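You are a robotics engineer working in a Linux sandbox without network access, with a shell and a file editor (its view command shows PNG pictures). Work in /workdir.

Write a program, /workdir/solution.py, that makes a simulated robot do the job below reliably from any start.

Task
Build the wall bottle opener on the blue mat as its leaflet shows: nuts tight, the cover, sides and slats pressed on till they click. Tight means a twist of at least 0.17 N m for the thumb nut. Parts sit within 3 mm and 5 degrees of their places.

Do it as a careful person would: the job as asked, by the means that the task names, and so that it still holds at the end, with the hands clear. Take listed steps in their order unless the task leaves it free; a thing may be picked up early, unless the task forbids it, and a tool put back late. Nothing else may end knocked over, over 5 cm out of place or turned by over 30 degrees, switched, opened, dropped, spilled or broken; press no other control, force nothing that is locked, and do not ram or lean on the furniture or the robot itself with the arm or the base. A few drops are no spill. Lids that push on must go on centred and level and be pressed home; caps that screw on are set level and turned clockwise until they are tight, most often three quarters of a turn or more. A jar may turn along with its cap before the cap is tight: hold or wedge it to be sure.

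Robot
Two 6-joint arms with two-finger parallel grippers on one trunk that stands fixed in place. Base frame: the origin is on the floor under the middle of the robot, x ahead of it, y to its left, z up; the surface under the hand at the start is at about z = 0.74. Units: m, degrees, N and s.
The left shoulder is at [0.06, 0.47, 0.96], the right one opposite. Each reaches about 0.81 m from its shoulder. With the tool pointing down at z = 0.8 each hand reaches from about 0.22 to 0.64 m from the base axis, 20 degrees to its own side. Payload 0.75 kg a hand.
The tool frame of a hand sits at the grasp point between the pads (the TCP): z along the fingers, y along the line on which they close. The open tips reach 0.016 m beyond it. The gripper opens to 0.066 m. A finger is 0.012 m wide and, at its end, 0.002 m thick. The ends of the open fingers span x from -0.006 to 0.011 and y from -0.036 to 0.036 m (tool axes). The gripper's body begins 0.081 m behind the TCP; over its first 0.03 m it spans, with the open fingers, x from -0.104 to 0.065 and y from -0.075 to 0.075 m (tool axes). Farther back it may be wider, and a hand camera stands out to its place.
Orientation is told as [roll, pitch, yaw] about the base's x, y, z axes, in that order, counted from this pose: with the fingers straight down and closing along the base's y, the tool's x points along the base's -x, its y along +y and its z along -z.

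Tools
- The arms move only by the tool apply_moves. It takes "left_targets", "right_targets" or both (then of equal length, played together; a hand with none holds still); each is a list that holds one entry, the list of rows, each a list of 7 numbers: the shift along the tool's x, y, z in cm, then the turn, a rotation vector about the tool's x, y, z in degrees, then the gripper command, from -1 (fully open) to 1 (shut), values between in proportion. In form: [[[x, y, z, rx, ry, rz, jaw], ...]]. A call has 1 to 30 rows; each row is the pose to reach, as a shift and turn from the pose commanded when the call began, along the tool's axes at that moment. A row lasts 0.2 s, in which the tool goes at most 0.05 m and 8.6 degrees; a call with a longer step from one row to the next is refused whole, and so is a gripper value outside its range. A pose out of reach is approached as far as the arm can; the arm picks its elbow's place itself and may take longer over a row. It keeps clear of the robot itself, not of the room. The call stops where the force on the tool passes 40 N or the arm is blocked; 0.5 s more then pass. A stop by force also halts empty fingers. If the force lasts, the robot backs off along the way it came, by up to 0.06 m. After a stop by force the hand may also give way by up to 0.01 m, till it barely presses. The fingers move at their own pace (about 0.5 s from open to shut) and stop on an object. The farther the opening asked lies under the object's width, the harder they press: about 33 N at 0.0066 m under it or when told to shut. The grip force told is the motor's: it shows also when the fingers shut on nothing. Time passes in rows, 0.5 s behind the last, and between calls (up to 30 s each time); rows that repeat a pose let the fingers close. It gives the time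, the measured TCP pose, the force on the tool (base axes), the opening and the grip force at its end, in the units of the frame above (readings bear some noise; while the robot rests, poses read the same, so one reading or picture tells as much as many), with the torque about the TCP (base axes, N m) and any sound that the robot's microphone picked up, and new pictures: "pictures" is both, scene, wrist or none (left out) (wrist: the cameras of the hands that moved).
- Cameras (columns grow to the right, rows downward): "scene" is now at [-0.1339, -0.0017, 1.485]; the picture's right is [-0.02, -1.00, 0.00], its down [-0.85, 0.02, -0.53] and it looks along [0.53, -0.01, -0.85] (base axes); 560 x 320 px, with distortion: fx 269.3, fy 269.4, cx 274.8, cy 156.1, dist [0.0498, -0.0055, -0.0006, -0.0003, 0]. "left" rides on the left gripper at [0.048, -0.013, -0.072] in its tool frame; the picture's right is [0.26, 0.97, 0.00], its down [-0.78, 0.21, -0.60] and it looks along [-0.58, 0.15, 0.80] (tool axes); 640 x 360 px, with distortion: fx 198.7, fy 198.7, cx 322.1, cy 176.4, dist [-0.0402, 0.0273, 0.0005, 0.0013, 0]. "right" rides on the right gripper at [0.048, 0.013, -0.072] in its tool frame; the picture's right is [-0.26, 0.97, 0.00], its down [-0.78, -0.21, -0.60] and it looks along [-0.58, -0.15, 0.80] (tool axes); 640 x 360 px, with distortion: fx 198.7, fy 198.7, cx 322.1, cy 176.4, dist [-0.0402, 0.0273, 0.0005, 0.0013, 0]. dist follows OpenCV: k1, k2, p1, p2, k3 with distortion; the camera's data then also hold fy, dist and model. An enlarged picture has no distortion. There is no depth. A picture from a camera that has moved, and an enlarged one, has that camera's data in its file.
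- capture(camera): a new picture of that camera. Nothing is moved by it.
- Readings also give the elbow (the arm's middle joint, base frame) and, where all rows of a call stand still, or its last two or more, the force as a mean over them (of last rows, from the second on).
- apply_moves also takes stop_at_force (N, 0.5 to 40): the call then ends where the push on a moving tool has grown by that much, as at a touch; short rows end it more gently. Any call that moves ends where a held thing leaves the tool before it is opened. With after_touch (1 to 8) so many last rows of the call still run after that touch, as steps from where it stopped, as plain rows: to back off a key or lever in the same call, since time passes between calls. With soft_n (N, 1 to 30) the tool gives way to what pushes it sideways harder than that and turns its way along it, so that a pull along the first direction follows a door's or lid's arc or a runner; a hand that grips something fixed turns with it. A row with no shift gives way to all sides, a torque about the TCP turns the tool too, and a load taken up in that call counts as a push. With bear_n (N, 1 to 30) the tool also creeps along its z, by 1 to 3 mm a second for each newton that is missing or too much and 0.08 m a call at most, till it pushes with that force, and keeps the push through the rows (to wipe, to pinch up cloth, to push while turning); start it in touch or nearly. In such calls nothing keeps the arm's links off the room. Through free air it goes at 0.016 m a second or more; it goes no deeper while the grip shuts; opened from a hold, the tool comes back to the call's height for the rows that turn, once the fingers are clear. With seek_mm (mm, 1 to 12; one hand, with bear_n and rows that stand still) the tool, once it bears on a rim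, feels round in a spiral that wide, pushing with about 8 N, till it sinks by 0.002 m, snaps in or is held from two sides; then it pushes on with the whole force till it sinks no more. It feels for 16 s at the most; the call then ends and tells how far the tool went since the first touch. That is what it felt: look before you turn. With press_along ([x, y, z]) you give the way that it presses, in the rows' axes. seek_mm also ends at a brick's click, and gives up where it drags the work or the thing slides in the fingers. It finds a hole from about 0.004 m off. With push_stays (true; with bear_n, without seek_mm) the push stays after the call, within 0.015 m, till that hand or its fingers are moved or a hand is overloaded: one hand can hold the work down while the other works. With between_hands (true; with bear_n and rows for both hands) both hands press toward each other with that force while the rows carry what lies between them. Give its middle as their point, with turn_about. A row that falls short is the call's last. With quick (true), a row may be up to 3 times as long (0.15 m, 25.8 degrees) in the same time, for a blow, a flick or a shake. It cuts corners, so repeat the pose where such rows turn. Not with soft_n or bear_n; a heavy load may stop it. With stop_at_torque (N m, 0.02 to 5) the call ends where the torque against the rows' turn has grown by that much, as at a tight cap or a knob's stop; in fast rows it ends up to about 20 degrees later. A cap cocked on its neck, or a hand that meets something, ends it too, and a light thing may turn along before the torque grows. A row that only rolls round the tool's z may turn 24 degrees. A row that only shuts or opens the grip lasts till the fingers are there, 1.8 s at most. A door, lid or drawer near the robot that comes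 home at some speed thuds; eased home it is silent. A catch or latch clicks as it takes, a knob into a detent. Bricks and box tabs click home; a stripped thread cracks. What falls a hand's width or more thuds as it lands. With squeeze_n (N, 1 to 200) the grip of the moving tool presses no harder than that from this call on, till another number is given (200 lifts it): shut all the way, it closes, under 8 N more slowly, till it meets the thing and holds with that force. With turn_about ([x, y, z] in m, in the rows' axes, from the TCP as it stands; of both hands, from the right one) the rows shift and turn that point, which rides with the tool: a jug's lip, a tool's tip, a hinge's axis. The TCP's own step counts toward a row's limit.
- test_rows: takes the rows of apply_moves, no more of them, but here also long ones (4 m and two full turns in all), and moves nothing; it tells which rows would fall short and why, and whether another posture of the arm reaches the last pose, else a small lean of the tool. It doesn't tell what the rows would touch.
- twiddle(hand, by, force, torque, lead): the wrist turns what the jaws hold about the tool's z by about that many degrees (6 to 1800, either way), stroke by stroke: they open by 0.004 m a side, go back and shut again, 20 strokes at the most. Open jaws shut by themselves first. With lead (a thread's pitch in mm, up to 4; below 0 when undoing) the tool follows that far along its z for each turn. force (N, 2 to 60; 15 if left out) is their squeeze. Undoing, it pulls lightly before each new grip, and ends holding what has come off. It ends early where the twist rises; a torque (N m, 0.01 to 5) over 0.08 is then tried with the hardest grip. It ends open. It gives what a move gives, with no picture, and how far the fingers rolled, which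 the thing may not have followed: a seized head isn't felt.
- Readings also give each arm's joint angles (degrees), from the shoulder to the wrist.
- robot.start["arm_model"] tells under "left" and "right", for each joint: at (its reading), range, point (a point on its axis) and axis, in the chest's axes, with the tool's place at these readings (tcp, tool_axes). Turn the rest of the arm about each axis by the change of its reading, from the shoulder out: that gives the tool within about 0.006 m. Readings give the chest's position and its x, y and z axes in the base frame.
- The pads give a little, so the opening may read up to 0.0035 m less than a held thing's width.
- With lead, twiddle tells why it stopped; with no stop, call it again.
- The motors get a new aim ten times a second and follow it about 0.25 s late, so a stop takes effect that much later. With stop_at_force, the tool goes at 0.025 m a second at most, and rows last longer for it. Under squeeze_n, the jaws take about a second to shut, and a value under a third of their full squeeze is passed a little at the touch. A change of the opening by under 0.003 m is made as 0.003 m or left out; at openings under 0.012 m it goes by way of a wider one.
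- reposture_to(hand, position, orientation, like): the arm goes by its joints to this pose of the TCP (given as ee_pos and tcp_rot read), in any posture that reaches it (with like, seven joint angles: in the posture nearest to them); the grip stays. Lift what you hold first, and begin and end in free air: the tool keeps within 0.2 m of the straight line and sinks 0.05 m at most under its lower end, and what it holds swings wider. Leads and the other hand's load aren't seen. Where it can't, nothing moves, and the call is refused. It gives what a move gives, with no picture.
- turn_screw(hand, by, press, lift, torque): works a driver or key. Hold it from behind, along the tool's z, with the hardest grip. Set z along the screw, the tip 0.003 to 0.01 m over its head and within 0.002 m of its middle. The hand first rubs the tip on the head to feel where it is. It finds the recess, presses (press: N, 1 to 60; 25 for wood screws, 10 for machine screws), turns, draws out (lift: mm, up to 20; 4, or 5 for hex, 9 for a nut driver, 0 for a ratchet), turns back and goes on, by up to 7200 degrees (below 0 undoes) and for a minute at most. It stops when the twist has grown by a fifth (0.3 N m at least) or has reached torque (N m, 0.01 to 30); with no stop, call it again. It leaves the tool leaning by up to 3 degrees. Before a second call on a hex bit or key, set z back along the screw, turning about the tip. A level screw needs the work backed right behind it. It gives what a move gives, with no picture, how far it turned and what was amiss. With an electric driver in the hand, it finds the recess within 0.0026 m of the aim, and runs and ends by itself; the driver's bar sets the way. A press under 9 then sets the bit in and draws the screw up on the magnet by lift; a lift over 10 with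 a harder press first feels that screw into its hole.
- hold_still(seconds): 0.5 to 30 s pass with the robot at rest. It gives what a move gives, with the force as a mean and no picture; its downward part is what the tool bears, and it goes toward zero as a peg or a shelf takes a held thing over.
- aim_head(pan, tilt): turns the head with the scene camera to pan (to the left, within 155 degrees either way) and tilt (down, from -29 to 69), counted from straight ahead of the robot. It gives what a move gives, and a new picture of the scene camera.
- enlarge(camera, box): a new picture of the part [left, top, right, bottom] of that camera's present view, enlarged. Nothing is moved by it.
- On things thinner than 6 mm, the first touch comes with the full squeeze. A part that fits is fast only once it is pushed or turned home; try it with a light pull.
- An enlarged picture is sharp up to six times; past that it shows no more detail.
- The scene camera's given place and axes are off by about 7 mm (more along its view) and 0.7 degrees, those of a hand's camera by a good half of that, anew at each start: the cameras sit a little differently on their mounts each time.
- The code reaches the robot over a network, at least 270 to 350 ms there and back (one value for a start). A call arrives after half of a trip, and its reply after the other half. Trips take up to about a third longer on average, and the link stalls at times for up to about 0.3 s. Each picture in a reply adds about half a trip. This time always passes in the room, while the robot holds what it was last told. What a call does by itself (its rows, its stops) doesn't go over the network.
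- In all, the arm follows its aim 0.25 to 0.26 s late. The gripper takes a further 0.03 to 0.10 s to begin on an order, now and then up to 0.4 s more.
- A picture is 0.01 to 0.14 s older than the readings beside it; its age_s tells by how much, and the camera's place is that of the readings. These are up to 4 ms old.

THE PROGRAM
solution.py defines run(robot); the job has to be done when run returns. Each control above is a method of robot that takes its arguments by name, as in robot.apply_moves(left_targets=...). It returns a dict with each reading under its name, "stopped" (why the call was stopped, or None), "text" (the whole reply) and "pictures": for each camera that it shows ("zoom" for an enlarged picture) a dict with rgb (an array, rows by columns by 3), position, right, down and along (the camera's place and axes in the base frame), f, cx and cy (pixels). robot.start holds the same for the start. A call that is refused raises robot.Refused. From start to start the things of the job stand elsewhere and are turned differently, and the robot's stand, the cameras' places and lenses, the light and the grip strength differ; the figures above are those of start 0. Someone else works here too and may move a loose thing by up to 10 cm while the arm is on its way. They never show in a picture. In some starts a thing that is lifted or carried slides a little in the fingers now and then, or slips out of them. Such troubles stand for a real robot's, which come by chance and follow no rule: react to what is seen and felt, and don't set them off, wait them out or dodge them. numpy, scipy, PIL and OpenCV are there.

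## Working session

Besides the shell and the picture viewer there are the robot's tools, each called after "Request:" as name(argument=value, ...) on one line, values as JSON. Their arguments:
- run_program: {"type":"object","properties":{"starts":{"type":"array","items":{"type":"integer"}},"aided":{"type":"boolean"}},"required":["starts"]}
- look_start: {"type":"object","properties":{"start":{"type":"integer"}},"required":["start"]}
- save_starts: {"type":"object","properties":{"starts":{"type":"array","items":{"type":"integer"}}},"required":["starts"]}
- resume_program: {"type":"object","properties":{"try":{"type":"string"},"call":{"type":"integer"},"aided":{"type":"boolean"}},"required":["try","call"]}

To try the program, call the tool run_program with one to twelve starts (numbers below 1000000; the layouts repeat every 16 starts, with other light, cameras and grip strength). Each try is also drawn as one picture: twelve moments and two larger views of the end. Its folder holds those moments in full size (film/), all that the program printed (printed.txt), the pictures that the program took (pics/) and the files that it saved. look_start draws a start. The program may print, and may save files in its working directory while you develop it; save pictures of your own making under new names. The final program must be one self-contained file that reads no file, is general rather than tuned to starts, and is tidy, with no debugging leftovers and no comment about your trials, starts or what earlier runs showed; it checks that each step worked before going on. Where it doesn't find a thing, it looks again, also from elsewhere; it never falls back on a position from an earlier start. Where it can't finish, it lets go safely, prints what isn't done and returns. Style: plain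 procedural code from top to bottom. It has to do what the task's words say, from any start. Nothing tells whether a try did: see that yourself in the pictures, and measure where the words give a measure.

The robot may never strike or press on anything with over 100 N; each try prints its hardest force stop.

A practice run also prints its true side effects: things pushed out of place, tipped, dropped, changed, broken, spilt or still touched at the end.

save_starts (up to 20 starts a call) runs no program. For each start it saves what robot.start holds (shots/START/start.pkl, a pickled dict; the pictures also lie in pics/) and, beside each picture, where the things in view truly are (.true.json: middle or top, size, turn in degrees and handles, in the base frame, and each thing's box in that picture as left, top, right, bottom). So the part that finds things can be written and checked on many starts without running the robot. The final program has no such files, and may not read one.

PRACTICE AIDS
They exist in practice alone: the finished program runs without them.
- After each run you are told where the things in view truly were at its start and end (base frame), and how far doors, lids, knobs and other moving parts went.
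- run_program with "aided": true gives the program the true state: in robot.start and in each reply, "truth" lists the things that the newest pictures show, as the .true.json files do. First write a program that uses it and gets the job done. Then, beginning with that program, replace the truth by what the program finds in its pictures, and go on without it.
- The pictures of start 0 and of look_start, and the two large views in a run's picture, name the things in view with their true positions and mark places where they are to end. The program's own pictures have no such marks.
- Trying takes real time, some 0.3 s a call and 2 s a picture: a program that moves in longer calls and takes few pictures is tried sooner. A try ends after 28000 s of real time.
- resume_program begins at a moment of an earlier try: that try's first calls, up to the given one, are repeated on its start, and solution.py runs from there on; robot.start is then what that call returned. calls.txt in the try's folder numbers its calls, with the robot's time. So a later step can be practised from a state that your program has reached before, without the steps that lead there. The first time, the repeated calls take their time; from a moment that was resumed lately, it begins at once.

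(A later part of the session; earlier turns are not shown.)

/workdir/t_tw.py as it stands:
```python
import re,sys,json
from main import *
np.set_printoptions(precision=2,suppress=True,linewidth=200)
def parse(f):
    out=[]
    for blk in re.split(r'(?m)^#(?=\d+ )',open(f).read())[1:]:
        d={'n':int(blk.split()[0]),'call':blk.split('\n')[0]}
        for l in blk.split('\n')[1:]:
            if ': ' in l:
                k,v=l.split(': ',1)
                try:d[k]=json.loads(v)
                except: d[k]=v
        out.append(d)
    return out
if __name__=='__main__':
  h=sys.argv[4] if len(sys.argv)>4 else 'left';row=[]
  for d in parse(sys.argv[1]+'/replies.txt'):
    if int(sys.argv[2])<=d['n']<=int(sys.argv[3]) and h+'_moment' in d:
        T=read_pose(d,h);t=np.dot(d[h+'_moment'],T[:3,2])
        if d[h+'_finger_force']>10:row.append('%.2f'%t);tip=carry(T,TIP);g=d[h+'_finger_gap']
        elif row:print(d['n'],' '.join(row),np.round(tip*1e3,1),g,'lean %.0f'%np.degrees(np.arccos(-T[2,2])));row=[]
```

Request:
run_program(starts=[0,1,2,3,5,6], aided=true)

```text
start 0: the program ran to its end; ended at 1440 s after 857 calls; force stops 0; side effects: none; picture: runs/027_start0/film.png
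truly, at the start (base frame, m): back board middle [0.535, 0.04, 0.766], turned -90.0 degrees; pale plinth middle [0.32, 0.185, 0.757], turned -90.0 degrees; cast opener middle [0.394, 0.184, 0.762], turned -89.0 degrees; crate bottom middle [0.413, 0.04, 0.771], turned -90.0 degrees; magnet slug middle [0.259, 0.128, 0.75], turned -24.0 degrees; thumb nut middle [0.631, 0.213, 0.75], turned -102.0 degrees; crate side middle [0.313, 0.04, 0.777], turned -90.0 degrees; crate slat middle [0.358, -0.044, 0.757], turned -86.0 degrees; thumb nut middle [0.525, 0.255, 0.75], turned -102.0 degrees; crate side middle [0.363, 0.04, 0.777], turned -90.0 degrees; crate slat middle [0.36, -0.14, 0.757], turned -90.0 degrees; magnet cover middle [0.601, -0.193, 0.753], turned 38.0 degrees; end panel middle [0.505, 0.305, 0.874], turned 0.0 degrees; end panel middle [0.505, 0.368, 0.874], turned 0.0 degrees; long divider middle [0.335, 0.408, 0.786], turned -90.0 degrees; short divider middle [0.505, 0.433, 0.781], turned 0.0 degrees
truly, at the end (base frame, m): back board middle [0.517, 0.025, 0.766], turned -86.0 degrees; pale plinth middle [0.511, 0.115, 0.767], turned 94.0 degrees; cast opener middle [0.512, 0.115, 0.782], turned -86.0 degrees; crate bottom middle [0.527, -0.121, 0.778], turned -176.0 degrees; thumb nut middle [0.508, 0.16, 0.787], turned -133.0 degrees; crate side middle [0.482, -0.085, 0.783], turned -86.0 degrees; crate slat middle [0.523, -0.053, 0.809], turned -86.0 degrees; thumb nut middle [0.514, 0.07, 0.787], turned 72.0 degrees; crate side middle [0.567, -0.079, 0.783], turned -86.0 degrees; crate slat middle [0.527, -0.111, 0.809], turned -86.0 degrees; magnet cover middle [0.518, 0.009, 0.775], turned 59.0 degrees; long divider middle [0.335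, 0.408, 0.786], turned -90.0 degrees; end panel middle [0.505, 0.368, 0.874], turned 0.0 degrees; end panel middle [0.505, 0.305, 0.874], turned 0.0 degrees; short divider middle [0.505, 0.433, 0.781], turned 0.0 degrees; short divider middle [0.505, 0.493, 0.781], turned 0.0 degrees
0 plinth True 75s; 1 opener True 54s; 2 nut True 402s; 3 nut True 458s; 4 slug True 203s; 5 cover True 73s; 6 bottom True 87s; 7 side True 547s; 8 side True 89s; 9 slat True 70s; 10 slat True 68s; cpu 57

start 1: the program ran to its end; ended at 869 s after 462 calls; force stops 0; side effects: none; picture: runs/027_start1/film.png
truly, at the start (base frame, m): back board middle [0.535, 0.14, 0.766], turned -90.0 degrees; pale plinth middle [0.32, 0.285, 0.757], turned -90.0 degrees; cast opener middle [0.391, 0.263, 0.762], turned -87.0 degrees; crate bottom middle [0.413, 0.14, 0.771], turned -90.0 degrees; magnet slug middle [0.406, -0.085, 0.75], turned -113.0 degrees; thumb nut middle [0.49, 0.344, 0.75], turned 98.0 degrees; crate side middle [0.313, 0.14, 0.777], turned -90.0 degrees; crate slat middle [0.358, 0.019, 0.757], turned -90.0 degrees; thumb nut middle [0.56, 0.352, 0.75], turned 90.0 degrees; crate side middle [0.363, 0.14, 0.777], turned -90.0 degrees; crate slat middle [0.363, -0.035, 0.757], turned -90.0 degrees; magnet cover middle [0.538, -0.087, 0.753], turned -105.0 degrees; end panel middle [0.505, 0.405, 0.874], turned 0.0 degrees; end panel middle [0.505, 0.468, 0.874], turned 0.0 degrees; long divider middle [0.335, 0.508, 0.786], turned -90.0 degrees; short divider middle [0.505, 0.533, 0.781], turned 0.0 degrees
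truly, at the end (base frame, m): back board middle [0.531, 0.145, 0.766], turned -91.0 degrees; pale plinth middle [0.532, 0.236, 0.767], turned 89.0 degrees; cast opener middle [0.532, 0.236, 0.782], turned -91.0 degrees; crate bottom middle [0.413, 0.14, 0.771], turned -90.0 degrees; magnet slug middle [0.53, 0.13, 0.772], turned -54.0 degrees; thumb nut middle [0.532, 0.28, 0.787], turned 13.0 degrees; crate side middle [0.313, 0.14, 0.777], turned -90.0 degrees; crate slat middle [0.358, 0.019, 0.757], turned -90.0 degrees; thumb nut middle [0.531, 0.19, 0.787], turned -96.0 degrees; crate side middle [0.363, 0.14, 0.777], turned -90.0 degrees; crate slat middle [0.363, -0.035, 0.757], turned -90.0 degrees; magnet cover middle [0.299, -0.09, 0.753], turned -11.0 degrees; long divider middle [0.335, 0.508, 0.786], turned -90.0 degrees; end panel middle [0.505, 0.405, 0.874], turned 0.0 degrees; end panel middle [0.505, 0.468, 0.874], turned 0.0 degrees; short divider middle [0.505, 0.533, 0.781], turned 0.0 degrees
0 plinth True 80s; 1 opener True 56s; 2 nut True 395s; 3 nut True 427s; 4 slug True 58s; 5 cover False 116s; cpu 41

start 2: the program ran to its end; ended at 628 s after 371 calls; force stops 0; side effects: none; picture: runs/027_start2/film.png
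truly, at the start (base frame, m): back board middle [0.585, 0.04, 0.766], turned -90.0 degrees; pale plinth middle [0.37, 0.185, 0.757], turned -90.0 degrees; cast opener middle [0.467, 0.163, 0.762], turned -55.0 degrees; crate bottom middle [0.463, 0.04, 0.771], turned -90.0 degrees; magnet slug middle [0.613, -0.174, 0.75], turned 7.0 degrees; crate side middle [0.363, 0.04, 0.777], turned -90.0 degrees; crate slat middle [0.412, -0.078, 0.757], turned -97.0 degrees; thumb nut middle [0.508, 0.256, 0.75], turned -148.0 degrees; crate side middle [0.413, 0.04, 0.777], turned -90.0 degrees; crate slat middle [0.413, -0.135, 0.757], turned -90.0 degrees; magnet cover middle [0.673, -0.207, 0.753], turned -135.0 degrees; end panel middle [0.555, 0.305, 0.874], turned 0.0 degrees; end panel middle [0.555, 0.368, 0.874], turned 0.0 degrees; long divider middle [0.385, 0.408, 0.786], turned -90.0 degrees; short divider middle [0.555, 0.433, 0.781], turned 0.0 degrees; short divider middle [0.555, 0.493, 0.781], turned 0.0 degrees
truly, at the end (base frame, m): back board middle [0.582, 0.044, 0.766], turned -89.0 degrees; pale plinth middle [0.58, 0.134, 0.767], turned 91.0 degrees; cast opener middle [0.579, 0.134, 0.782], turned -89.0 degrees; crate bottom middle [0.463, 0.039, 0.771], turned -90.0 degrees; magnet slug middle [0.613, -0.174, 0.75], turned 7.0 degrees; thumb nut middle [0.719, 0.061, 0.75], turned 165.0 degrees; crate side middle [0.363, 0.04, 0.777], turned -90.0 degrees; crate slat middle [0.412, -0.078, 0.757], turned -97.0 degrees; thumb nut middle [0.578, 0.179, 0.787], turned 137.0 degrees; crate side middle [0.413, 0.04, 0.777], turned -90.0 degrees; crate slat middle [0.413, -0.135, 0.757], turned -90.0 degrees; magnet cover middle [0.673, -0.207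, 0.753], turned -135.0 degrees; long divider middle [0.385, 0.408, 0.786], turned -90.0 degrees; end panel middle [0.555, 0.368, 0.874], turned 0.0 degrees; end panel middle [0.555, 0.305, 0.874], turned 0.0 degrees; short divider middle [0.555, 0.433, 0.781], turned 0.0 degrees
0 plinth True 80s; 1 opener True 56s; 2 nut True 498s; 3 nut False 174s; cpu 42

start 3: the program ran to its end; ended at 810 s after 426 calls; force stops 0; side effects: none; picture: runs/027_start3/film.png
truly, at the start (base frame, m): back board middle [0.535, 0.04, 0.766], turned -90.0 degrees; pale plinth middle [0.32, 0.185, 0.757], turned -90.0 degrees; cast opener middle [0.394, 0.166, 0.762], turned -85.0 degrees; crate bottom middle [0.413, 0.04, 0.771], turned -90.0 degrees; magnet slug middle [0.34, -0.203, 0.75], turned -97.0 degrees; thumb nut middle [0.479, 0.262, 0.75], turned -179.0 degrees; crate side middle [0.313, 0.04, 0.777], turned -90.0 degrees; crate slat middle [0.363, -0.057, 0.757], turned -93.0 degrees; thumb nut middle [0.59, 0.262, 0.75], turned -146.0 degrees; crate side middle [0.363, 0.04, 0.777], turned -90.0 degrees; crate slat middle [0.362, -0.138, 0.757], turned -90.0 degrees; magnet cover middle [0.482, -0.2, 0.753], turned 166.0 degrees; end panel middle [0.505, 0.304, 0.874], turned 0.0 degrees; end panel middle [0.505, 0.368, 0.874], turned 0.0 degrees; long divider middle [0.335, 0.407, 0.786], turned -90.0 degrees; short divider middle [0.505, 0.433, 0.781], turned 0.0 degrees
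truly, at the end (base frame, m): back board middle [0.532, 0.043, 0.766], turned -89.0 degrees; pale plinth middle [0.531, 0.133, 0.767], turned 91.0 degrees; cast opener middle [0.531, 0.133, 0.782], turned -89.0 degrees; crate bottom middle [0.413, 0.04, 0.771], turned -90.0 degrees; magnet slug middle [0.34, -0.203, 0.75], turned -97.0 degrees; thumb nut middle [0.529, 0.178, 0.787], turned 77.0 degrees; crate side middle [0.313, 0.04, 0.777], turned -90.0 degrees; crate slat middle [0.363, -0.057, 0.757], turned -93.0 degrees; thumb nut middle [0.5, 0.034, 0.772], turned -142.0 degrees; crate side middle [0.363, 0.04, 0.777], turned -90.0 degrees; crate slat middle [0.362, -0.138, 0.757], turned -90.0 degrees; magnet cover middle [0.482, -0.2, 0.753], turned 166.0 degrees; long divider middle [0.335, 0.407, 0.786], turned -90.0 degrees; end panel middle [0.505, 0.368, 0.874], turned 0.0 degrees; end panel middle [0.505, 0.304, 0.874], turned 0.0 degrees; short divider middle [0.505, 0.433, 0.781], turned 0.0 degrees
0 plinth True 72s; 1 opener True 51s; 2 nut True 598s; 3 nut False 243s; cpu 50

start 5: the program ran to its end; ended at 1112 s after 602 calls; force stops 0; side effects: none; picture: runs/027_start5/film.png
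truly, at the start (base frame, m): back board middle [0.585, 0.14, 0.766], turned -90.0 degrees; pale plinth middle [0.37, 0.285, 0.757], turned -90.0 degrees; cast opener middle [0.44, 0.283, 0.762], turned -91.0 degrees; crate bottom middle [0.463, 0.14, 0.771], turned -90.0 degrees; magnet slug middle [0.324, 0.1, 0.75], turned 155.0 degrees; thumb nut middle [0.54, 0.354, 0.75], turned 86.0 degrees; crate side middle [0.363, 0.14, 0.777], turned -90.0 degrees; crate slat middle [0.413, 0.029, 0.757], turned -86.0 degrees; thumb nut middle [0.656, 0.35, 0.75], turned 89.0 degrees; crate side middle [0.413, 0.14, 0.777], turned -90.0 degrees; crate slat middle [0.413, -0.035, 0.757], turned -90.0 degrees; magnet cover middle [0.516, -0.097, 0.753], turned -53.0 degrees; end panel middle [0.555, 0.405, 0.874], turned 0.0 degrees; end panel middle [0.555, 0.468, 0.874], turned 0.0 degrees; long divider middle [0.385, 0.508, 0.786], turned -90.0 degrees; short divider middle [0.555, 0.533, 0.781], turned 0.0 degrees
truly, at the end (base frame, m): back board middle [0.551, 0.156, 0.766], turned -88.0 degrees; pale plinth middle [0.549, 0.246, 0.767], turned 92.0 degrees; cast opener middle [0.548, 0.246, 0.782], turned -88.0 degrees; crate bottom middle [0.463, 0.14, 0.771], turned -90.0 degrees; magnet slug middle [0.552, 0.14, 0.772], turned 112.0 degrees; thumb nut middle [0.547, 0.291, 0.787], turned 31.0 degrees; crate side middle [0.363, 0.14, 0.777], turned -90.0 degrees; crate slat middle [0.413, 0.029, 0.757], turned -86.0 degrees; thumb nut middle [0.55, 0.201, 0.787], turned -52.0 degrees; crate side middle [0.413, 0.14, 0.777], turned -90.0 degrees; crate slat middle [0.413, -0.035, 0.757], turned -90.0 degrees; magnet cover middle [0.347, -0.089, 0.753],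 turned 17.0 degrees; long divider middle [0.385, 0.508, 0.786], turned -90.0 degrees; end panel middle [0.555, 0.405, 0.874], turned 0.0 degrees; end panel middle [0.555, 0.468, 0.874], turned 0.0 degrees; short divider middle [0.555, 0.533, 0.781], turned 0.0 degrees
0 plinth True 84s; 1 opener True 56s; 2 nut True 422s; 3 nut True 490s; 4 slug True 422s; 5 cover False 99s; cpu 45

start 6: the program ran to its end; ended at 1288 s after 709 calls; force stops 0; side effects: none; picture: runs/027_start6/film.png
truly, at the start (base frame, m): back board middle [0.535, 0.04, 0.766], turned -90.0 degrees; pale plinth middle [0.32, 0.185, 0.757], turned -90.0 degrees; cast opener middle [0.397, 0.186, 0.762], turned -90.0 degrees; crate bottom middle [0.413, 0.04, 0.771], turned -90.0 degrees; magnet slug middle [0.274, -0.068, 0.75], turned -101.0 degrees; thumb nut middle [0.551, 0.249, 0.75], turned 125.0 degrees; crate side middle [0.313, 0.04, 0.777], turned -90.0 degrees; crate slat middle [0.363, -0.065, 0.757], turned -90.0 degrees; thumb nut middle [0.453, 0.105, 0.751], turned 7.0 degrees; crate side middle [0.363, 0.04, 0.777], turned -90.0 degrees; crate slat middle [0.358, -0.126, 0.757], turned -91.0 degrees; magnet cover middle [0.571, -0.213, 0.753], turned -80.0 degrees; end panel middle [0.505, 0.304, 0.874], turned 0.0 degrees; end panel middle [0.505, 0.368, 0.874], turned 0.0 degrees; long divider middle [0.335, 0.407, 0.786], turned -90.0 degrees; short divider middle [0.505, 0.433, 0.781], turned 0.0 degrees
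truly, at the end (base frame, m): back board middle [0.515, 0.021, 0.766], turned -87.0 degrees; pale plinth middle [0.512, 0.111, 0.767], turned 92.0 degrees; cast opener middle [0.511, 0.111, 0.782], turned -88.0 degrees; crate bottom middle [0.522, -0.126, 0.778], turned -178.0 degrees; thumb nut middle [0.513, 0.066, 0.787], turned -44.0 degrees; crate side middle [0.477, -0.089, 0.783], turned -87.0 degrees; crate slat middle [0.519, -0.058, 0.809], turned -87.0 degrees; thumb nut middle [0.509, 0.156, 0.787], turned -44.0 degrees; crate side middle [0.563, -0.085, 0.783], turned -87.0 degrees; crate slat middle [0.522, -0.116, 0.809], turned -87.0 degrees; magnet cover middle [0.516, 0.005, 0.775], turned -48.0 degrees; long divider middle [0.335, 0.407, 0.786], turned -90.0 degrees; end panel middle [0.505, 0.368, 0.874], turned 0.0 degrees; end panel middle [0.505, 0.304, 0.874], turned 0.0 degrees; short divider middle [0.505, 0.433, 0.781], turned 0.0 degrees; short divider middle [0.505, 0.493, 0.781], turned 0.0 degrees
0 plinth True 77s; 1 opener True 58s; 2 nut True 380s; 3 nut True 548s; 4 slug True 74s; 5 cover True 75s; 6 bottom True 68s; 7 side True 136s; 8 side True 93s; 9 slat True 72s; 10 slat True 68s; cpu 42
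```

```bash
cd /workdir; for s in 1 2 3 5; do echo "== $s"; grep -vE 'bear|stroke|over place' runs/027_start$s/log.txt | cut -c1-165 | tail -n 26; done
```

```text
== 1
#393 lower_onto
 #396 L45 ok x1 m0.77 brd 0.77/450 cam 0.3/0.1 slug 0.86/226 true [16.  0. 49.] err [0.1 0.2 0.1] tilt 0/0 at [-0.  -0.3 19.1 -0.3  0.1 -0.1]
 #404 L46 ok x1 m0.76 brd 0.76/417 cam 0.4/0.0 slug 0.85/178 true [15. -1. 35.] err [ 0.8  0.5 -0.2] tilt 1/0 at [ 0.   0.3  4.8  0.3  0.4 -0. ]
#404 push_down
#409 L47 ok x1 m0.74 brd 0.76/408 cam 0.7/0.3 slug 0.85/201 true [15. -1. 30.] err [0.8 0.6 0. ] tilt 0/0
#409 PLAN cover ('rest', 'right', 0.6, 20, array([-0., -0., 11.]))
#409 take_hold
 #413 L48 ok x2 m0.58 brd 0.60/195 cam 4.2/0.5 cover 0.56/279 true [241.  40.  11.] err [ 0.8 -0.8 -0.7] tilt 0/0
#419 put_down
 #423 L49 BAD x2 m0.60 brd 0.74/54 cam 6.0/0.4 cover 0.47/365 true [ 235. -234.   46.] err [4.6 3.4 3. ] tilt 1/1 at [-1.8  2.2 34.9 -0.2  0.1  0.2]
 #425 L50 ok x2 m0.64 brd 0.76/53 cam 0.3/0.1 cover 0.55/367 true [ 235. -234.   46.] err [ 1.7 -2.2 -0.3] tilt 3/1 at [ 2.2  3.6 35.9 -0.9  2.7  0.1]
 #432 L51 ok x2 m0.68 brd 0.77/72 cam 0.8/0.1 cover 0.67/406 true [ 239. -228.   11.] err [ 0.5 -2.3 -1.2] tilt 0/0
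#432 PLAN cover ('fit', 'left', 0.7, 25, array([ 0.,  0., 11.]))
#432 take_hold
 #438 L52 ok x1 m0.73 brd 0.73/34 cam 1.6/0.1 cover 0.69/418 true [ 239. -228.   11.] err [-0.4 -0.9 -1.3] tilt 0/0
#445 take_hold FALSE
#445 FAILED cover
#445 survey
#452 PLAN cover None
#452 FAILED cover
#452 survey
#457 PLAN cover None
#457 FAILED cover
#457 survey
#462 PLAN cover None
#462 FAILED cover
== 2
#312 push_down
#317 L39 BAD x2 m0.63 brd 0.75/433 cam 0.7/0.1 nut 0.24/210 true [-135.   -2.   45.] err [89.8  1.8 -4.4] tilt 1/0
#320 L40 BAD x2 m0.61 brd 0.74/429 cam 0.7/0.1 nut 0.20/203 true [-135.   -2.   45.] err [89.8  1.9 -4.9] tilt 0/0
#320 press_on
 #322 L41 ok x1 m0.72 brd 0.83/333 cam 0.7/0.1 
 #324 push_down
#331 L42 BAD x2 m0.65 brd 0.72/516 cam 0.3/0.1 nut 0.23/208 true [-135.   -2.   45.] err [89.8  1.8 -6. ] tilt 0/0
#334 L43 BAD x2 m0.66 brd 0.75/491 cam 0.4/0.1 nut 0.23/203 true [-135.   -2.   45.] err [89.9  1.9 -3.4] tilt 0/0
#334 press_on
 #336 L44 ok x1 m0.72 brd 0.82/330 cam 0.4/0.1 
 #338 push_down
#345 L45 BAD x2 m0.66 brd 0.74/519 cam 0.2/0.1 nut 0.24/209 true [-135.   -2.   45.] err [89.8  1.8 -6.6] tilt 0/0
#348 L46 BAD x2 m0.66 brd 0.74/488 cam 0.3/0.0 nut 0.23/203 true [-135.   -2.   45.] err [89.9  1.9 -3.8] tilt 1/0
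#348 FAILED nut
#348 survey
 #356 L47 ok x1 m0.79 brd 0.87/213 cam 0.8/0.1 
 #358 L48 ok x1 m0.81 brd 0.84/202 cam 0.2/0.1 
 #360 L49 ok x2 m0.71 brd 0.64/212 cam 0.5/0.1 
#360 PLAN nut None
#360 FAILED nut
#360 survey
#366 PLAN nut None
#366 FAILED nut
#366 survey
#371 PLAN nut None
#371 FAILED nut
== 3
#377 FAILED nut
#377 survey
#384 PLAN nut ('fit', 'left', 1.4, 30, array([ 0.,  0., 12.]))
#384 take_hold
 #388 L49 BAD x2 m0.69 brd 0.76/499 cam 0.1/0.0 nut 0.43/239 true [  8. -32.  30.] err [ 0.8 -7.4  0.3] tilt 0/180
#388 take_hold FALSE
#388 FAILED nut
#388 survey
 #397 L50 ok x1 m0.79 brd 0.78/202 cam 0.5/0.0 
 #399 L51 ok x1 m0.79 brd 0.78/193 cam 0.4/0.1 
 #401 L52 ok x1 m0.74 brd 0.80/224 cam 0.6/0.1 
 #403 L53 ok x1 m0.76 brd 0.74/225 cam 1.0/0.1 
#403 PLAN nut None
#403 FAILED nut
#403 survey
#409 PLAN nut ('fit', 'left', 1.0, 30, array([-0., -0., 12.]))
#409 take_hold
 #413 L54 BAD x2 m0.70 brd 0.76/513 cam 0.8/0.4 nut 0.43/236 true [  8. -32.  30.] err [ 0.5 -7.2  0.1] tilt 0/180
#413 take_hold FALSE
#413 FAILED nut
#413 survey
#420 PLAN nut ('fit', 'left', 1.8, 30, array([-0., -0., 12.]))
#420 take_hold
 #424 L55 BAD x2 m0.69 brd 0.72/513 cam 0.3/0.0 nut 0.42/244 true [  8. -32.  30.] err [-0.2 -7.3  0.3] tilt 0/180
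#424 take_hold FALSE
#424 FAILED nut
== 5
 #565 L62 ok x1 m0.74 brd 0.68/460 cam 0.1/0.1 slug 0.84/190 true [16. -1. 34.] err [-0.3  0.2  0.3] tilt 0/0 at [-0.5  0.   4.3  0.1  0.2  0.4]
#565 push_down
#570 L63 ok x1 m0.72 brd 0.73/455 cam 0.3/0.1 slug 0.85/201 true [16.  0. 30.] err [-0.3 -0.3  0.4] tilt 0/0
#570 PLAN cover ('rest', 'right', 0.5, 20, array([ 0.,  0., 11.]))
#570 take_hold
 #574 L64 ok x2 m0.62 brd 0.54/72 cam 4.5/0.2 cover 0.63/404 true [252. -44.  11.] err [-1.4  1.1 -0.3] tilt 0/0
#578 put_down
 #582 L65 BAD x2 m0.48 brd 0.53/188 cam 5.0/1.5 cover 0.39/385 true [ 240. -212.   49.] err [ 1.7  0.9 -2.4] tilt 0/1 at [-0.4 -2.4 35.7 -0.2  0.  -0.2]
 #584 L66 BAD x2 m0.48 brd 0.54/188 cam 5.9/1.5 cover 0.41/384 true [ 239. -212.   49.] err [ 2.4  1.  -2.3] tilt 0/1 at [-0.  -2.4 35.9 -0.2  0.  -0.2]
#584 put_down FALSE
#584 FAILED cover
#584 free_hand
 #584 put_down
  #587 L67 BAD x2 m0.51 brd 0.57/212 cam 5.8/1.4 cover 0.38/385 true [ 238. -213.   50.] err [ 2.2  0.9 -3.3] tilt 0/1 at [-2.   2.4 38.6 -1.  -1.2 -5.3]
  #589 L68 BAD x2 m0.51 brd 0.57/213 cam 0.1/0.0 cover 0.37/384 true [ 238. -213.   50.] err [ 4.5 -3.7 -0.4] tilt 2/1 at [-2.1  2.8 38.7 -1.  -1.2 -5.4]
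 #589 put_down FALSE
#592 free_hand FALSE
#592 survey
#596 PLAN cover None
#596 FAILED cover
#596 survey
#599 PLAN cover None
#599 FAILED cover
#599 survey
#602 PLAN cover None
#602 FAILED cover
```

```bash
cd /workdir; for s in 2 3; do echo "== $s"; awk '/PLAN nut/{n++} n==2' runs/027_start$s/log.txt | cut -c1-175 | head -n 34; done; echo; awk '/PLAN nut/{n++} n==1' runs/027_start3/log.txt | cut -c1-155 | grep -v 'over place' | tail -n 42
```

```text
== 2
#284 PLAN nut ('fit', 'left', 4.1, 20, array([-0., -0., 12.]))
#284 take_hold
 #287 L35 ok x1 m0.74 brd 0.80/486 cam 0.8/0.1 nut 0.76/174 true [ -0. -81.   8.] err [-0.9 -0.9  1.9] tilt 0/0
#298 L36 ok x1 m0.71 brd 0.74/432 cam 0.7/0.1 nut 0.77/262 true [-46.   2.  73.] err [0.7 0.2 0.2] tilt 1/1 at [ 1.   1.9 27.7  0.6  0.5  0.3]
#299 lower_onto
 #302 L37 ok x2 m0.71 brd 0.74/333 cam 0.4/0.1 nut 0.77/262 true [-45.  -2.  63.] err [0.2 1.3 0. ] tilt 0/0 at [-0.6 -0.8 17.5  0.3  0.4  0.1]
 #304   bear 4 [-2.7  1.2 14.   0.2  0.6  0. ] [-15.2, 10.8, 7.2]
 #305   bear 4 [-0.   1.5 13.8  0.2  0.5  0.2] [-18.6, 14.0, 5.0]
 #306   bear 4 [ 0.7  1.3 13.9  0.5  0.2  0.5] [19.6, -11.7, 0.2]
 #307   bear 4 [ 0.8  1.  14.   0.4  0.2  0.6] [-15.3, 11.9, 4.4]
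 #308   bear 4 [ 0.5 -0.3 13.5  0.2  0.4  0.5] [-2.7, 2.4, 2.9]
 #309   bear 4 [-1.3 -0.5  8.5  0.1  0.4  0.6] [21.2, -14.8, -2.9]
 #310   bear 2.5 [-1.1 -0.3  9.   0.1  0.4  0.4] [12.1, -8.2, -2.0]
 #312 L38 ok x2 m0.68 brd 0.73/282 cam 0.3/0.1 nut 0.78/262 true [-45.  -1.  55.] err [ 0.1  1.4 -0.6] tilt 0/0 at [0.1 0.2 8.9 0.2 0.3 0.3]
#312 push_down
#317 L39 BAD x2 m0.63 brd 0.75/433 cam 0.7/0.1 nut 0.24/210 true [-135.   -2.   45.] err [89.8  1.8 -4.4] tilt 1/0
#317 over place [ 0.26  0.23 -4.83] [ 0.08  0.19 -5.03]
#320 L40 BAD x2 m0.61 brd 0.74/429 cam 0.7/0.1 nut 0.20/203 true [-135.   -2.   45.] err [89.8  1.9 -4.9] tilt 0/0
#320 over place [ 0.28  0.29 -5.32] [ 0.17  0.21 -5.46]
#320 press_on
 #322 L41 ok x1 m0.72 brd 0.83/333 cam 0.7/0.1 
 #324 push_down
  #325   bear 3 [-1.8  1.6 -5.   0.4  0.4  0.2] [3.7, -2.7, 1.9]
  #326   bear 7 [-4.8  3.6 -7.9  1.1  1.3  0.2] [-11.6, 8.4, 5.2]
#331 L42 BAD x2 m0.65 brd 0.72/516 cam 0.3/0.1 nut 0.23/208 true [-135.   -2.   45.] err [89.8  1.8 -6. ] tilt 0/0
#331 over place [ 0.19  0.27 -6.39] [ 0.05  0.22 -6.55]
#334 L43 BAD x2 m0.66 brd 0.75/491 cam 0.4/0.1 nut 0.23/203 true [-135.   -2.   45.] err [89.9  1.9 -3.4] tilt 0/0
#334 over place [ 0.29  0.17 -3.81] [ 0.13  0.13 -3.99]
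#334 press_on
 #336 L44 ok x1 m0.72 brd 0.82/330 cam 0.4/0.1 
 #338 push_down
  #339   bear 3 [-2.4  2.3 -7.1  0.7  0.7  0.1] [-12.3, 8.3, 3.0]
  #340   bear 7 [-3.5  3.1 -7.7  0.9  1.   0. ] [-14.6, 10.8, 7.8]
#345 L45 BAD x2 m0.66 brd 0.74/519 cam 0.2/0.1 nut 0.24/209 true [-135.   -2.   45.] err [89.8  1.8 -6.6] tilt 0/0
== 3
#305 PLAN nut ('fit', 'left', 3.4, 25, array([-0.,  0., 12.]))
#305 take_hold
 #308 L36 ok x1 m0.74 brd 0.00/0 cam 0.6/0.0 nut 0.74/244 true [-218.   62.    8.] err [-1.5  0.1 -0. ] tilt 0/0
#316 L37 ok x1 m0.75 brd 0.74/402 cam 1.1/0.2 nut 0.78/257 true [-46.   2.  76.] err [ 1.  -0.2 -1.2] tilt 1/0 at [-0.9  1.4 29.3 -0.2  0.6 -0. ]
#317 lower_onto
 #320 L38 ok x1 m0.71 brd 0.72/349 cam 0.5/0.1 nut 0.79/257 true [-46.   2.  66.] err [ 0.7  0.1 -0.5] tilt 0/0 at [-1.2  1.5 20.   0.1  0.2  0.1]
 #322   bear 4 [-1.3 -1.  13.3 -0.2  0.4 -0. ] [4.0, -1.8, 7.8]
 #323   bear 4 [-1.2 -0.9 13.3 -0.3  0.3  0.1] [-11.1, 9.1, 5.6]
 #324   bear 4 [-0.8  0.1 13.3 -0.2  0.3  0.1] [-11.5, 10.9, 5.6]
 #325   bear 4 [ 1.4  1.1 13.7 -0.2  0.3  0.1] [1.2, -1.1, 2.4]
 #326   bear 4 [ 1.4 -0.6  9.9 -0.2  0.2  0. ] [12.3, -9.6, -3.6]
 #327   bear 2.5 [ 1.  -0.7  9.6 -0.1  0.1 -0.3] [6.2, -6.7, -1.0]
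 #329 L39 ok x2 m0.66 brd 0.59/235 cam 0.3/0.1 nut 0.82/257 true [-45.  -0.  56.] err [ 2.1  0.1 -1.2] tilt 0/1 at [ 1.9  0.9  9.3  0.  -0.1 -0.2]
#329 push_down
#334 L40 BAD x2 m0.66 brd 0.76/407 cam 0.9/0.2 nut 0.28/245 true [-43.   4.  55.] err [-2.1 -3.3  1.6] tilt 1/26
#334 over place [ 0.62  0.16 11.24] [ 0.4   0.03 10.96]
#337 L41 BAD x2 m0.68 brd 0.76/406 cam 0.4/0.1 nut 0.32/237 true [-43.   4.  55.] err [-1.7 -3.5  2.5] tilt 0/26
#337 over place [ 0.38 -0.35 12.11] [ 0.19 -0.4  11.89]
#337 press_on
 #340 L42 ok x1 m0.76 brd 0.83/375 cam 1.4/0.2 
 #342 push_down
  #343   bear 3 [ 0.3 -6.9 12.3 -1.3 -1.1 -0.3] [4.2, -5.2, 14.8]
  #344   bear 7 [-20.  -16.7  -8.6  -0.1   1.7  -1.8] [-10.7, 2.7, 5.2]
#349 L43 BAD x2 m0.67 brd 0.76/516 cam 0.7/0.2 nut 0.19/185 true [  8. -32.  30.] err [-53.7  32.1  20.9] tilt 0/180
#349 over place [0.02 0.37 5.45] [-0.03  0.22  5.29]
#352 L44 BAD x2 m0.69 brd 0.76/547 cam 0.4/0.1 nut 0.19/177 true [  8. -32.  30.] err [-53.9  32.1  24.1] tilt 1/180
#352 over place [0.03 0.53 8.71] [0.01 0.31 8.46]
#352 press_on
 #354 L45 ok x1 m0.77 brd 0.82/370 cam 1.0/0.1 
 #356 push_down
  #357   bear 3 [-1.5  1.5 -5.9  0.1  0.4  0. ] [-2.4, 2.3, 3.9]
  #358   bear 7 [-3.2  2.7 -7.2  0.6  0.9  0.2] [-7.6, 6.6, 6.5]
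#363 L46 BAD x2 m0.66 brd 0.77/520 cam 0.5/0.1 nut 0.19/185 true [  8. -32.  30.] err [-53.8  32.2  21. ] tilt 0/180
#363 over place [0.07 0.49 5.65] [0.06 0.29 5.43]

 #151 stroke 5 True False 0.004425015377595765
 #159 L24 ok x1 m0.79 brd 0.66/103 cam 0.4/0.0 nut 0.73/253 true [-135.    0.   49.] err [-0.  -0.5 -0.6] tilt 0/0
 #159 stroke 6 True False 0.0029125954751525462
 #165 stroke 7 True False 0.0029125954751525462
 #171 stroke 8 True False 0.0029125954751525462
 #179 L25 ok x1 m0.79 brd 0.67/102 cam 0.2/0.1 nut 0.73/251 true [-135.    0.   48.] err [-0.1 -0.5 -0.9] tilt 0/0
 #179 stroke 9 True False 0.0016171006505523167
 #185 stroke 10 True False 0.0016171006505523167
 #191 stroke 11 True False 0.0016171006505523167
 #199 L26 ok x1 m0.79 brd 0.66/107 cam 0.2/0.0 nut 0.73/249 true [-135.    0.   46.] err [-0.1 -0.5 -0.2] tilt 0/0
 #199 stroke 12 True False 0.0003810828280316203
 #205 stroke 13 True False 0.0003810828280316203
 #211 stroke 14 True False 0.0003810828280316203
 #214 !! None stopped in row 12 (left hand): the torque grew by the amount asked; the commanded pose is now the measured one []
 #218 L27 ok x1 m0.80 brd 0.69/98 cam 0.3/0.1 nut 0.73/231 true [-135.    0.   45.] err [-0.2 -0.6 -0.2] tilt 0/0
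 #218 stroke 15 True True -0.0007078328987819571
 #224 stroke 16 True False -0.0007078328987819571
 #230 stroke 17 True False -0.0007078328987819571
 #238 L28 ok x1 m0.80 brd 0.67/100 cam 0.3/0.1 nut 0.73/249 true [-135.    0.   45.] err [-0.2 -0.7 -0.2] tilt 0/0
 #238 stroke 18 True False -0.0006536542811168555
 #244 stroke 19 True False -0.0006536542811168555
 #250 stroke 20 True False -0.0006536542811168555
 #258 L29 ok x1 m0.79 brd 0.68/105 cam 0.1/0.0 nut 0.72/246 true [-135.    0.   45.] err [-0.1 -0.7 -0.2] tilt 0/0
 #258 stroke 21 True False -0.0006158014129060696
 #261 !! None stopped in row 2 (left hand): the torque grew by the amount asked; the commanded pose is now the measured one []
 #265 L30 ok x1 m0.80 brd 0.67/99 cam 0.2/0.0 nut 0.71/231 true [-135.   -2.   45.] err [-0.1  1.4 -0.2] tilt 0/0
 #265 stroke 22 True True -0.0005773908559939533
 #271 stroke 23 True False -0.0005773908559939533
 #274 !! None stopped in row 3 (left hand): the torque grew by the amount asked; the commanded pose is now the measured one []
 #278 L31 ok x1 m0.79 brd 0.67/102 cam 0.2/0.0 nut 0.72/236 true [-135.    0.   45.] err [-0.2 -0.9 -0.3] tilt 0/0
 #278 stroke 24 True True -0.0007067648137245586
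 #284 stroke 25 True False -0.0007067648137245586
#285 screw_tight FALSE
#285 screw_tight
 #288 L32 ok x1 m0.78 brd 0.63/130 cam 0.8/0.1 nut 0.71/207 true [-135.    0.   45.] err [-0.2 -0.9 -0.6] tilt 0/0
 #291 !! None stopped in row 3 (left hand): the torque grew by the amount asked; the commanded pose is now the measured one []
 #295 L33 ok x1 m0.79 brd 0.67/102 cam 0.3/0.0 nut 0.71/233 true [-135.   -1.   45.] err [-0.2  0.1 -0.3] tilt 0/0
 #295 stroke 1 True True -0.0007253470037063003
 #298 !! None stopped in row 3 (left hand): the torque grew by the amount asked; the commanded pose is now the measured one []
 #302 L34 ok x1 m0.79 brd 0.66/105 cam 0.2/0.0 nut 0.71/244 true [-135.   -1.   45.] err [-0.1  0.  -0.2] tilt 0/0
 #302 stroke 2 True True -0.0006629021082000808
 #305 L35 ok x1 m0.79 brd 0.66/131 cam 0.6/0.1 nut 0.70/222 true [-135.   -1.   45.] err [ 0.   0.  -0.3] tilt 0/0
```

```bash
cd /workdir; for s in 0 1 2 3 5 6; do echo "== $s"; awk '/PLAN nut/{n=1} /PLAN slug/{n=0} n' runs/027_start$s/log.txt | grep -B3 -A2 '^#[0-9]* push_down' | grep -vE 'push_down|^--|L[0-9]+ (ok|BAD).*tilt [0-9/]*$' | sed 's/L[0-9]* ok.*true//' | cut -c1-120; done; python3 -c "
import cv2,numpy as np
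cv2.imwrite('v/a.png',np.vstack([cv2.imread('runs/027_start3/L%03d.jpg'%i) for i in (39,40)]))"
```

```text
== 0
 #109   bear 2.5 [-1.1 -0.4 10.2 -0.   0.2  0.1] [6.5, -4.7, -0.4]
 #110   bear 2.5 [-1.4 -0.4  8.1 -0.2  0.   0. ] [-5.9, 5.4, 3.3]
 #112  [-135.   -1.   53.] err [ 0.8 -0.8  1. ] tilt 2/1 at [-1.1 -0.9  8.5  0.6 -1.3  0.1]
#117 over place [ 0.29 -0.65  6.23] [ 0.16 -0.78  6.03]
 #252   bear 4 [ 2.3 -0.2  8.6 -0.4  0.2  0.2] [-8.7, 8.1, 1.8]
 #253   bear 2.5 [ 1.8 -0.6  7.7 -0.1 -0.2 -0.1] [8.1, -6.9, -0.3]
 #255  [-45.  -0.  53.] err [-0.3 -0.5 -0.6] tilt 1/1 at [ 0.4 -0.5  6.9  0.6 -0.2 -0.1]
#260 over place [-0.28 -0.05  5.44] [-0.43 -0.25  5.17]
== 1
 #103   bear 4 [-0.1 -0.5 10.9 -0.5  0.2 -0. ] [-7.2, 5.6, 3.8]
 #104   bear 2.5 [-0.5 -0.1  8.7 -0.2  0.2 -0.2] [2.9, -2.1, 4.1]
 #106  [-136.   -1.   54.] err [0.8 0.8 0.3] tilt 0/0 at [-0.3 -0.1  8.8 -0.1  0.2 -0.4]
#111 over place [ 0.43 -0.47  5.39] [ 0.41 -0.48  5.36]
 #255   bear 2.5 [ 1.3 -0.6  8.8 -0.6  0.1 -0. ] [-8.6, 1.9, 2.6]
 #256   bear 2.5 [ 1.  -0.3  5.3 -0.5  0.2 -0. ] [-0.1, -0.4, 3.3]
 #258  [-45.   0.  51.] err [ 1.8  0.2 -0.1] tilt 0/0 at [ 0.4  1.8  5.4 -0.2  0.2 -0. ]
#263 over place [-0.15 -0.63  6.08] [-0.18 -0.83  5.85]
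== 2
 #110   bear 2.5 [-1.1  0.1  7.6 -0.1  0.3  0.1] [-9.1, 7.7, 3.5]
 #111   bear 2.5 [-1.1  0.2  6.7 -0.1  0.2  0.4] [-0.2, 1.1, 4.1]
 #113  [-135.    0.   53.] err [-0.4 -0.4 -0.6] tilt 0/0 at [-0.4  0.3  6.9  0.4 -0.1  0.3]
#118 over place [-0.42 -0.17  6.14] [-0.47 -0.26  6.03]
 #309   bear 4 [-1.3 -0.5  8.5  0.1  0.4  0.6] [21.2, -14.8, -2.9]
 #310   bear 2.5 [-1.1 -0.3  9.   0.1  0.4  0.4] [12.1, -8.2, -2.0]
 #312  [-45.  -1.  55.] err [ 0.1  1.4 -0.6] tilt 0/0 at [0.1 0.2 8.9 0.2 0.3 0.3]
#317 over place [ 0.26  0.23 -4.83] [ 0.08  0.19 -5.03]
== 3
 #108   bear 4 [-0.2 -1.5 10.1 -0.4  0.   0.1] [1.0, 0.3, 3.1]
 #109   bear 2.5 [ 0.3 -1.5  7.6 -0.4  0.1 -0.1] [-5.9, 3.9, 2.5]
 #111  [-135.    0.   52.] err [ 0.7 -0.2  0.4] tilt 0/0 at [ 0.6 -0.5  6.9 -0.2  0.1 -0.1]
#116 over place [-0.3  -0.54  6.05] [-0.35 -0.64  5.92]
 #326   bear 4 [ 1.4 -0.6  9.9 -0.2  0.2  0. ] [12.3, -9.6, -3.6]
 #327   bear 2.5 [ 1.  -0.7  9.6 -0.1  0.1 -0.3] [6.2, -6.7, -1.0]
 #329  [-45.  -0.  56.] err [ 2.1  0.1 -1.2] tilt 0/1 at [ 1.9  0.9  9.3  0.  -0.1 -0.2]
#334 over place [ 0.62  0.16 11.24] [ 0.4   0.03 10.96]
== 5
 #104   bear 4 [ 0.6 -0.7 11.   0.2  0.3 -0.1] [-5.7, 2.7, 3.6]
 #105   bear 2.5 [ 0.4 -1.   8.5  0.1 -0.  -0.2] [5.3, -2.0, 3.5]
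 #107  [-135.   -1.   55.] err [ 0.7  0.6 -0.1] tilt 0/1 at [ 0.3 -0.6  9.4  0.1 -0.1 -0.3]
#112 over place [ 0.82 -0.7   6.2 ] [ 0.6  -0.89  5.88]
 #244   bear 4 [-0.5 -0.3 10.9 -0.5  0.2  0.3] [-6.6, 5.1, 3.2]
 #245   bear 2.5 [-0.6 -0.2  9.1 -0.1  0.   0.1] [8.9, -5.3, -0.3]
 #247  [-45.  -0.  56.] err [ 0.6 -0.1 -0.6] tilt 0/1 at [ 0.5 -0.1  9.9  0.  -0.1  0.2]
#252 over place [ 0.13 -0.48  5.7 ] [ 0.08 -0.52  5.64]
== 6
 #109   bear 4 [-0.1 -0.5 10.   0.1 -0.  -0.4] [3.8, -2.7, 4.2]
 #110   bear 2.5 [-0.6 -0.5  5.8  0.1  0.2 -0.4] [5.2, -3.8, 4.8]
 #112  [-135.   -1.   51.] err [0.5 1.  0.4] tilt 1/0 at [ 0.2 -0.4  5.9  0.5  0.3 -0.5]
#117 over place [ 0.06 -0.53  5.37] [ 0.06 -0.57  5.32]
 #262   bear 4 [-0.2 -1.6 11.  -0.4 -0.2  0.2] [12.0, -9.9, -1.9]
 #263   bear 2.5 [ 0.2 -1.4  5.8 -0.5 -0.2  0.4] [-10.6, 8.6, 2.7]
 #265  [-45.  -0.  52.] err [ 0.   0.  -0.3] tilt 1/1 at [ 0.3 -0.4  6.2 -0.7 -0.3  0.4]
#270 over place [-0.51  0.1   4.74] [-0.68  0.04  4.53]
```

View /workdir/v/a.png

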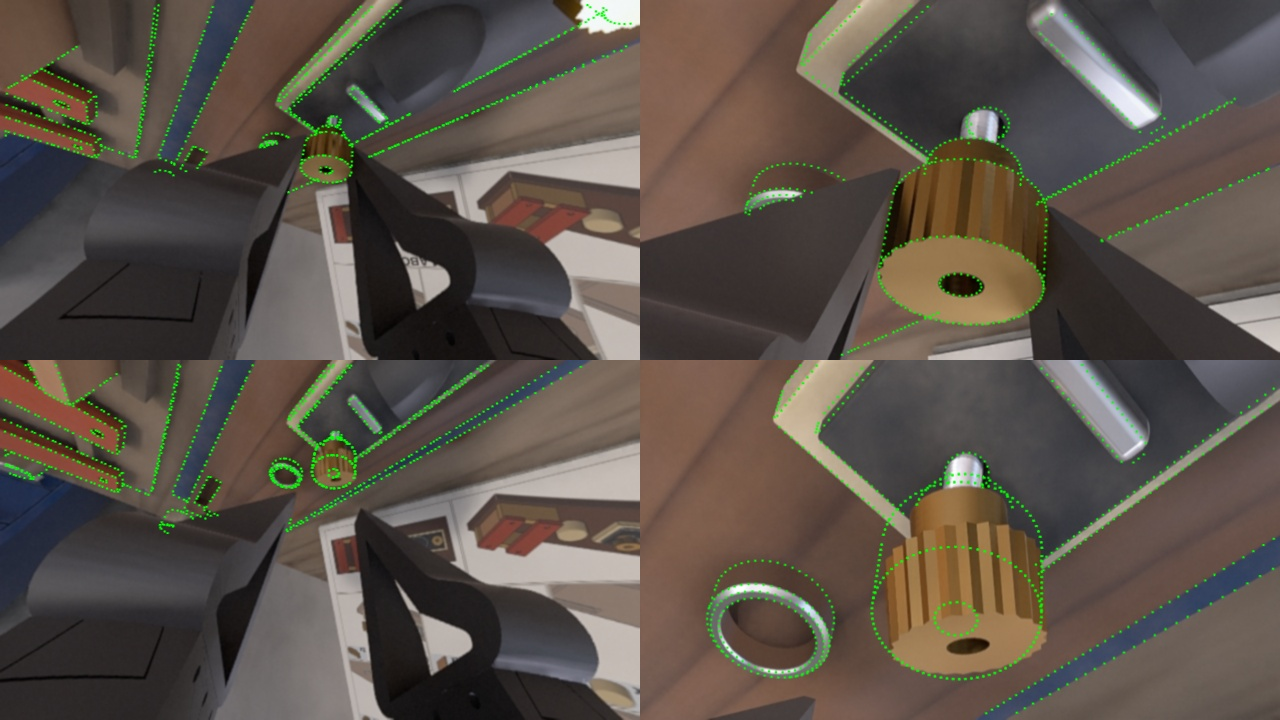

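```bash
cd /workdir; python3 -c "
import cv2,numpy as np
cv2.imwrite('v/a.png',np.vstack([cv2.imread('runs/027_start%d/L%03d.jpg'%i) for i in ((1,48),(5,65),(1,52))]))"; python3 - <<'E'
import sys;sys.path.insert(0,'/workdir')
from t_tw import *
for d in parse('/workdir/runs/027_start1/replies.txt'):
    if 436<=d['n']<=446 and 'left_ee_pos' in d:print(d['n'],d['left_ee_pos'],d['left_tcp_rot'],d['left_finger_gap'],d['left_wrist_force'],d['left_joint angles'])
E
```

```text
436 [0.3007, -0.0848, 0.7889] [2.9, -22.5, -73.4] 0.0505 [-6.7, 13.7, 3.2] [66.7, 48.2, 0.0, 70.0, -0.5, 39.1, -5.9]
439 [0.3015, -0.0843, 0.7656] [3.0, -22.4, -72.9] 0.0505 [-2.3, 5.3, 3.0] [66.6, 50.9, 0.0, 69.9, -1.0, 36.7, -5.0]
440 [0.3014, -0.0856, 0.755] [2.9, -22.9, -73.0] 0.0505 [-0.7, 3.3, 3.5] [66.7, 52.0, 0.0, 69.9, -0.8, 35.1, -5.3]
441 [0.3011, -0.0855, 0.7656] [2.9, -22.7, -73.0] 0.0505 [5.0, -10.0, -5.9] [66.7, 50.9, 0.0, 69.9, -0.7, 36.4, -5.3]
442 [0.3009, -0.0866, 0.7579] [2.8, -23.1, -73.2] 0.0505 [-1.0, 3.5, 4.0] [66.7, 51.7, 0.0, 69.9, -0.4, 35.1, -5.8]
443 [0.3019, -0.0875, 0.7681] [3.0, -23.3, -73.0] 0.0505 [5.1, -11.8, -5.6] [66.7, 50.7, 0.0, 69.9, -0.9, 36.0, -5.2]
444 [0.3019, -0.0884, 0.7597] [2.9, -23.6, -73.1] 0.0505 [-2.1, 4.1, 3.9] [66.7, 51.6, 0.0, 69.9, -0.5, 34.7, -5.5]
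445 [0.3019, -0.0884, 0.7941] [3.0, -23.8, -73.1] 0.0505 [5.7, -12.9, -6.1] [66.7, 47.8, 0.0, 70.1, -0.6, 38.1, -5.5]
446 [0.2794, 0.3867, 1.0501] [-0.9, -4.1, -6.1] 0.0505 [6.6, -3.1, 4.0] [20.9, -26.3, 0.0, 117.5, -0.1, 84.7, 14.8]
```

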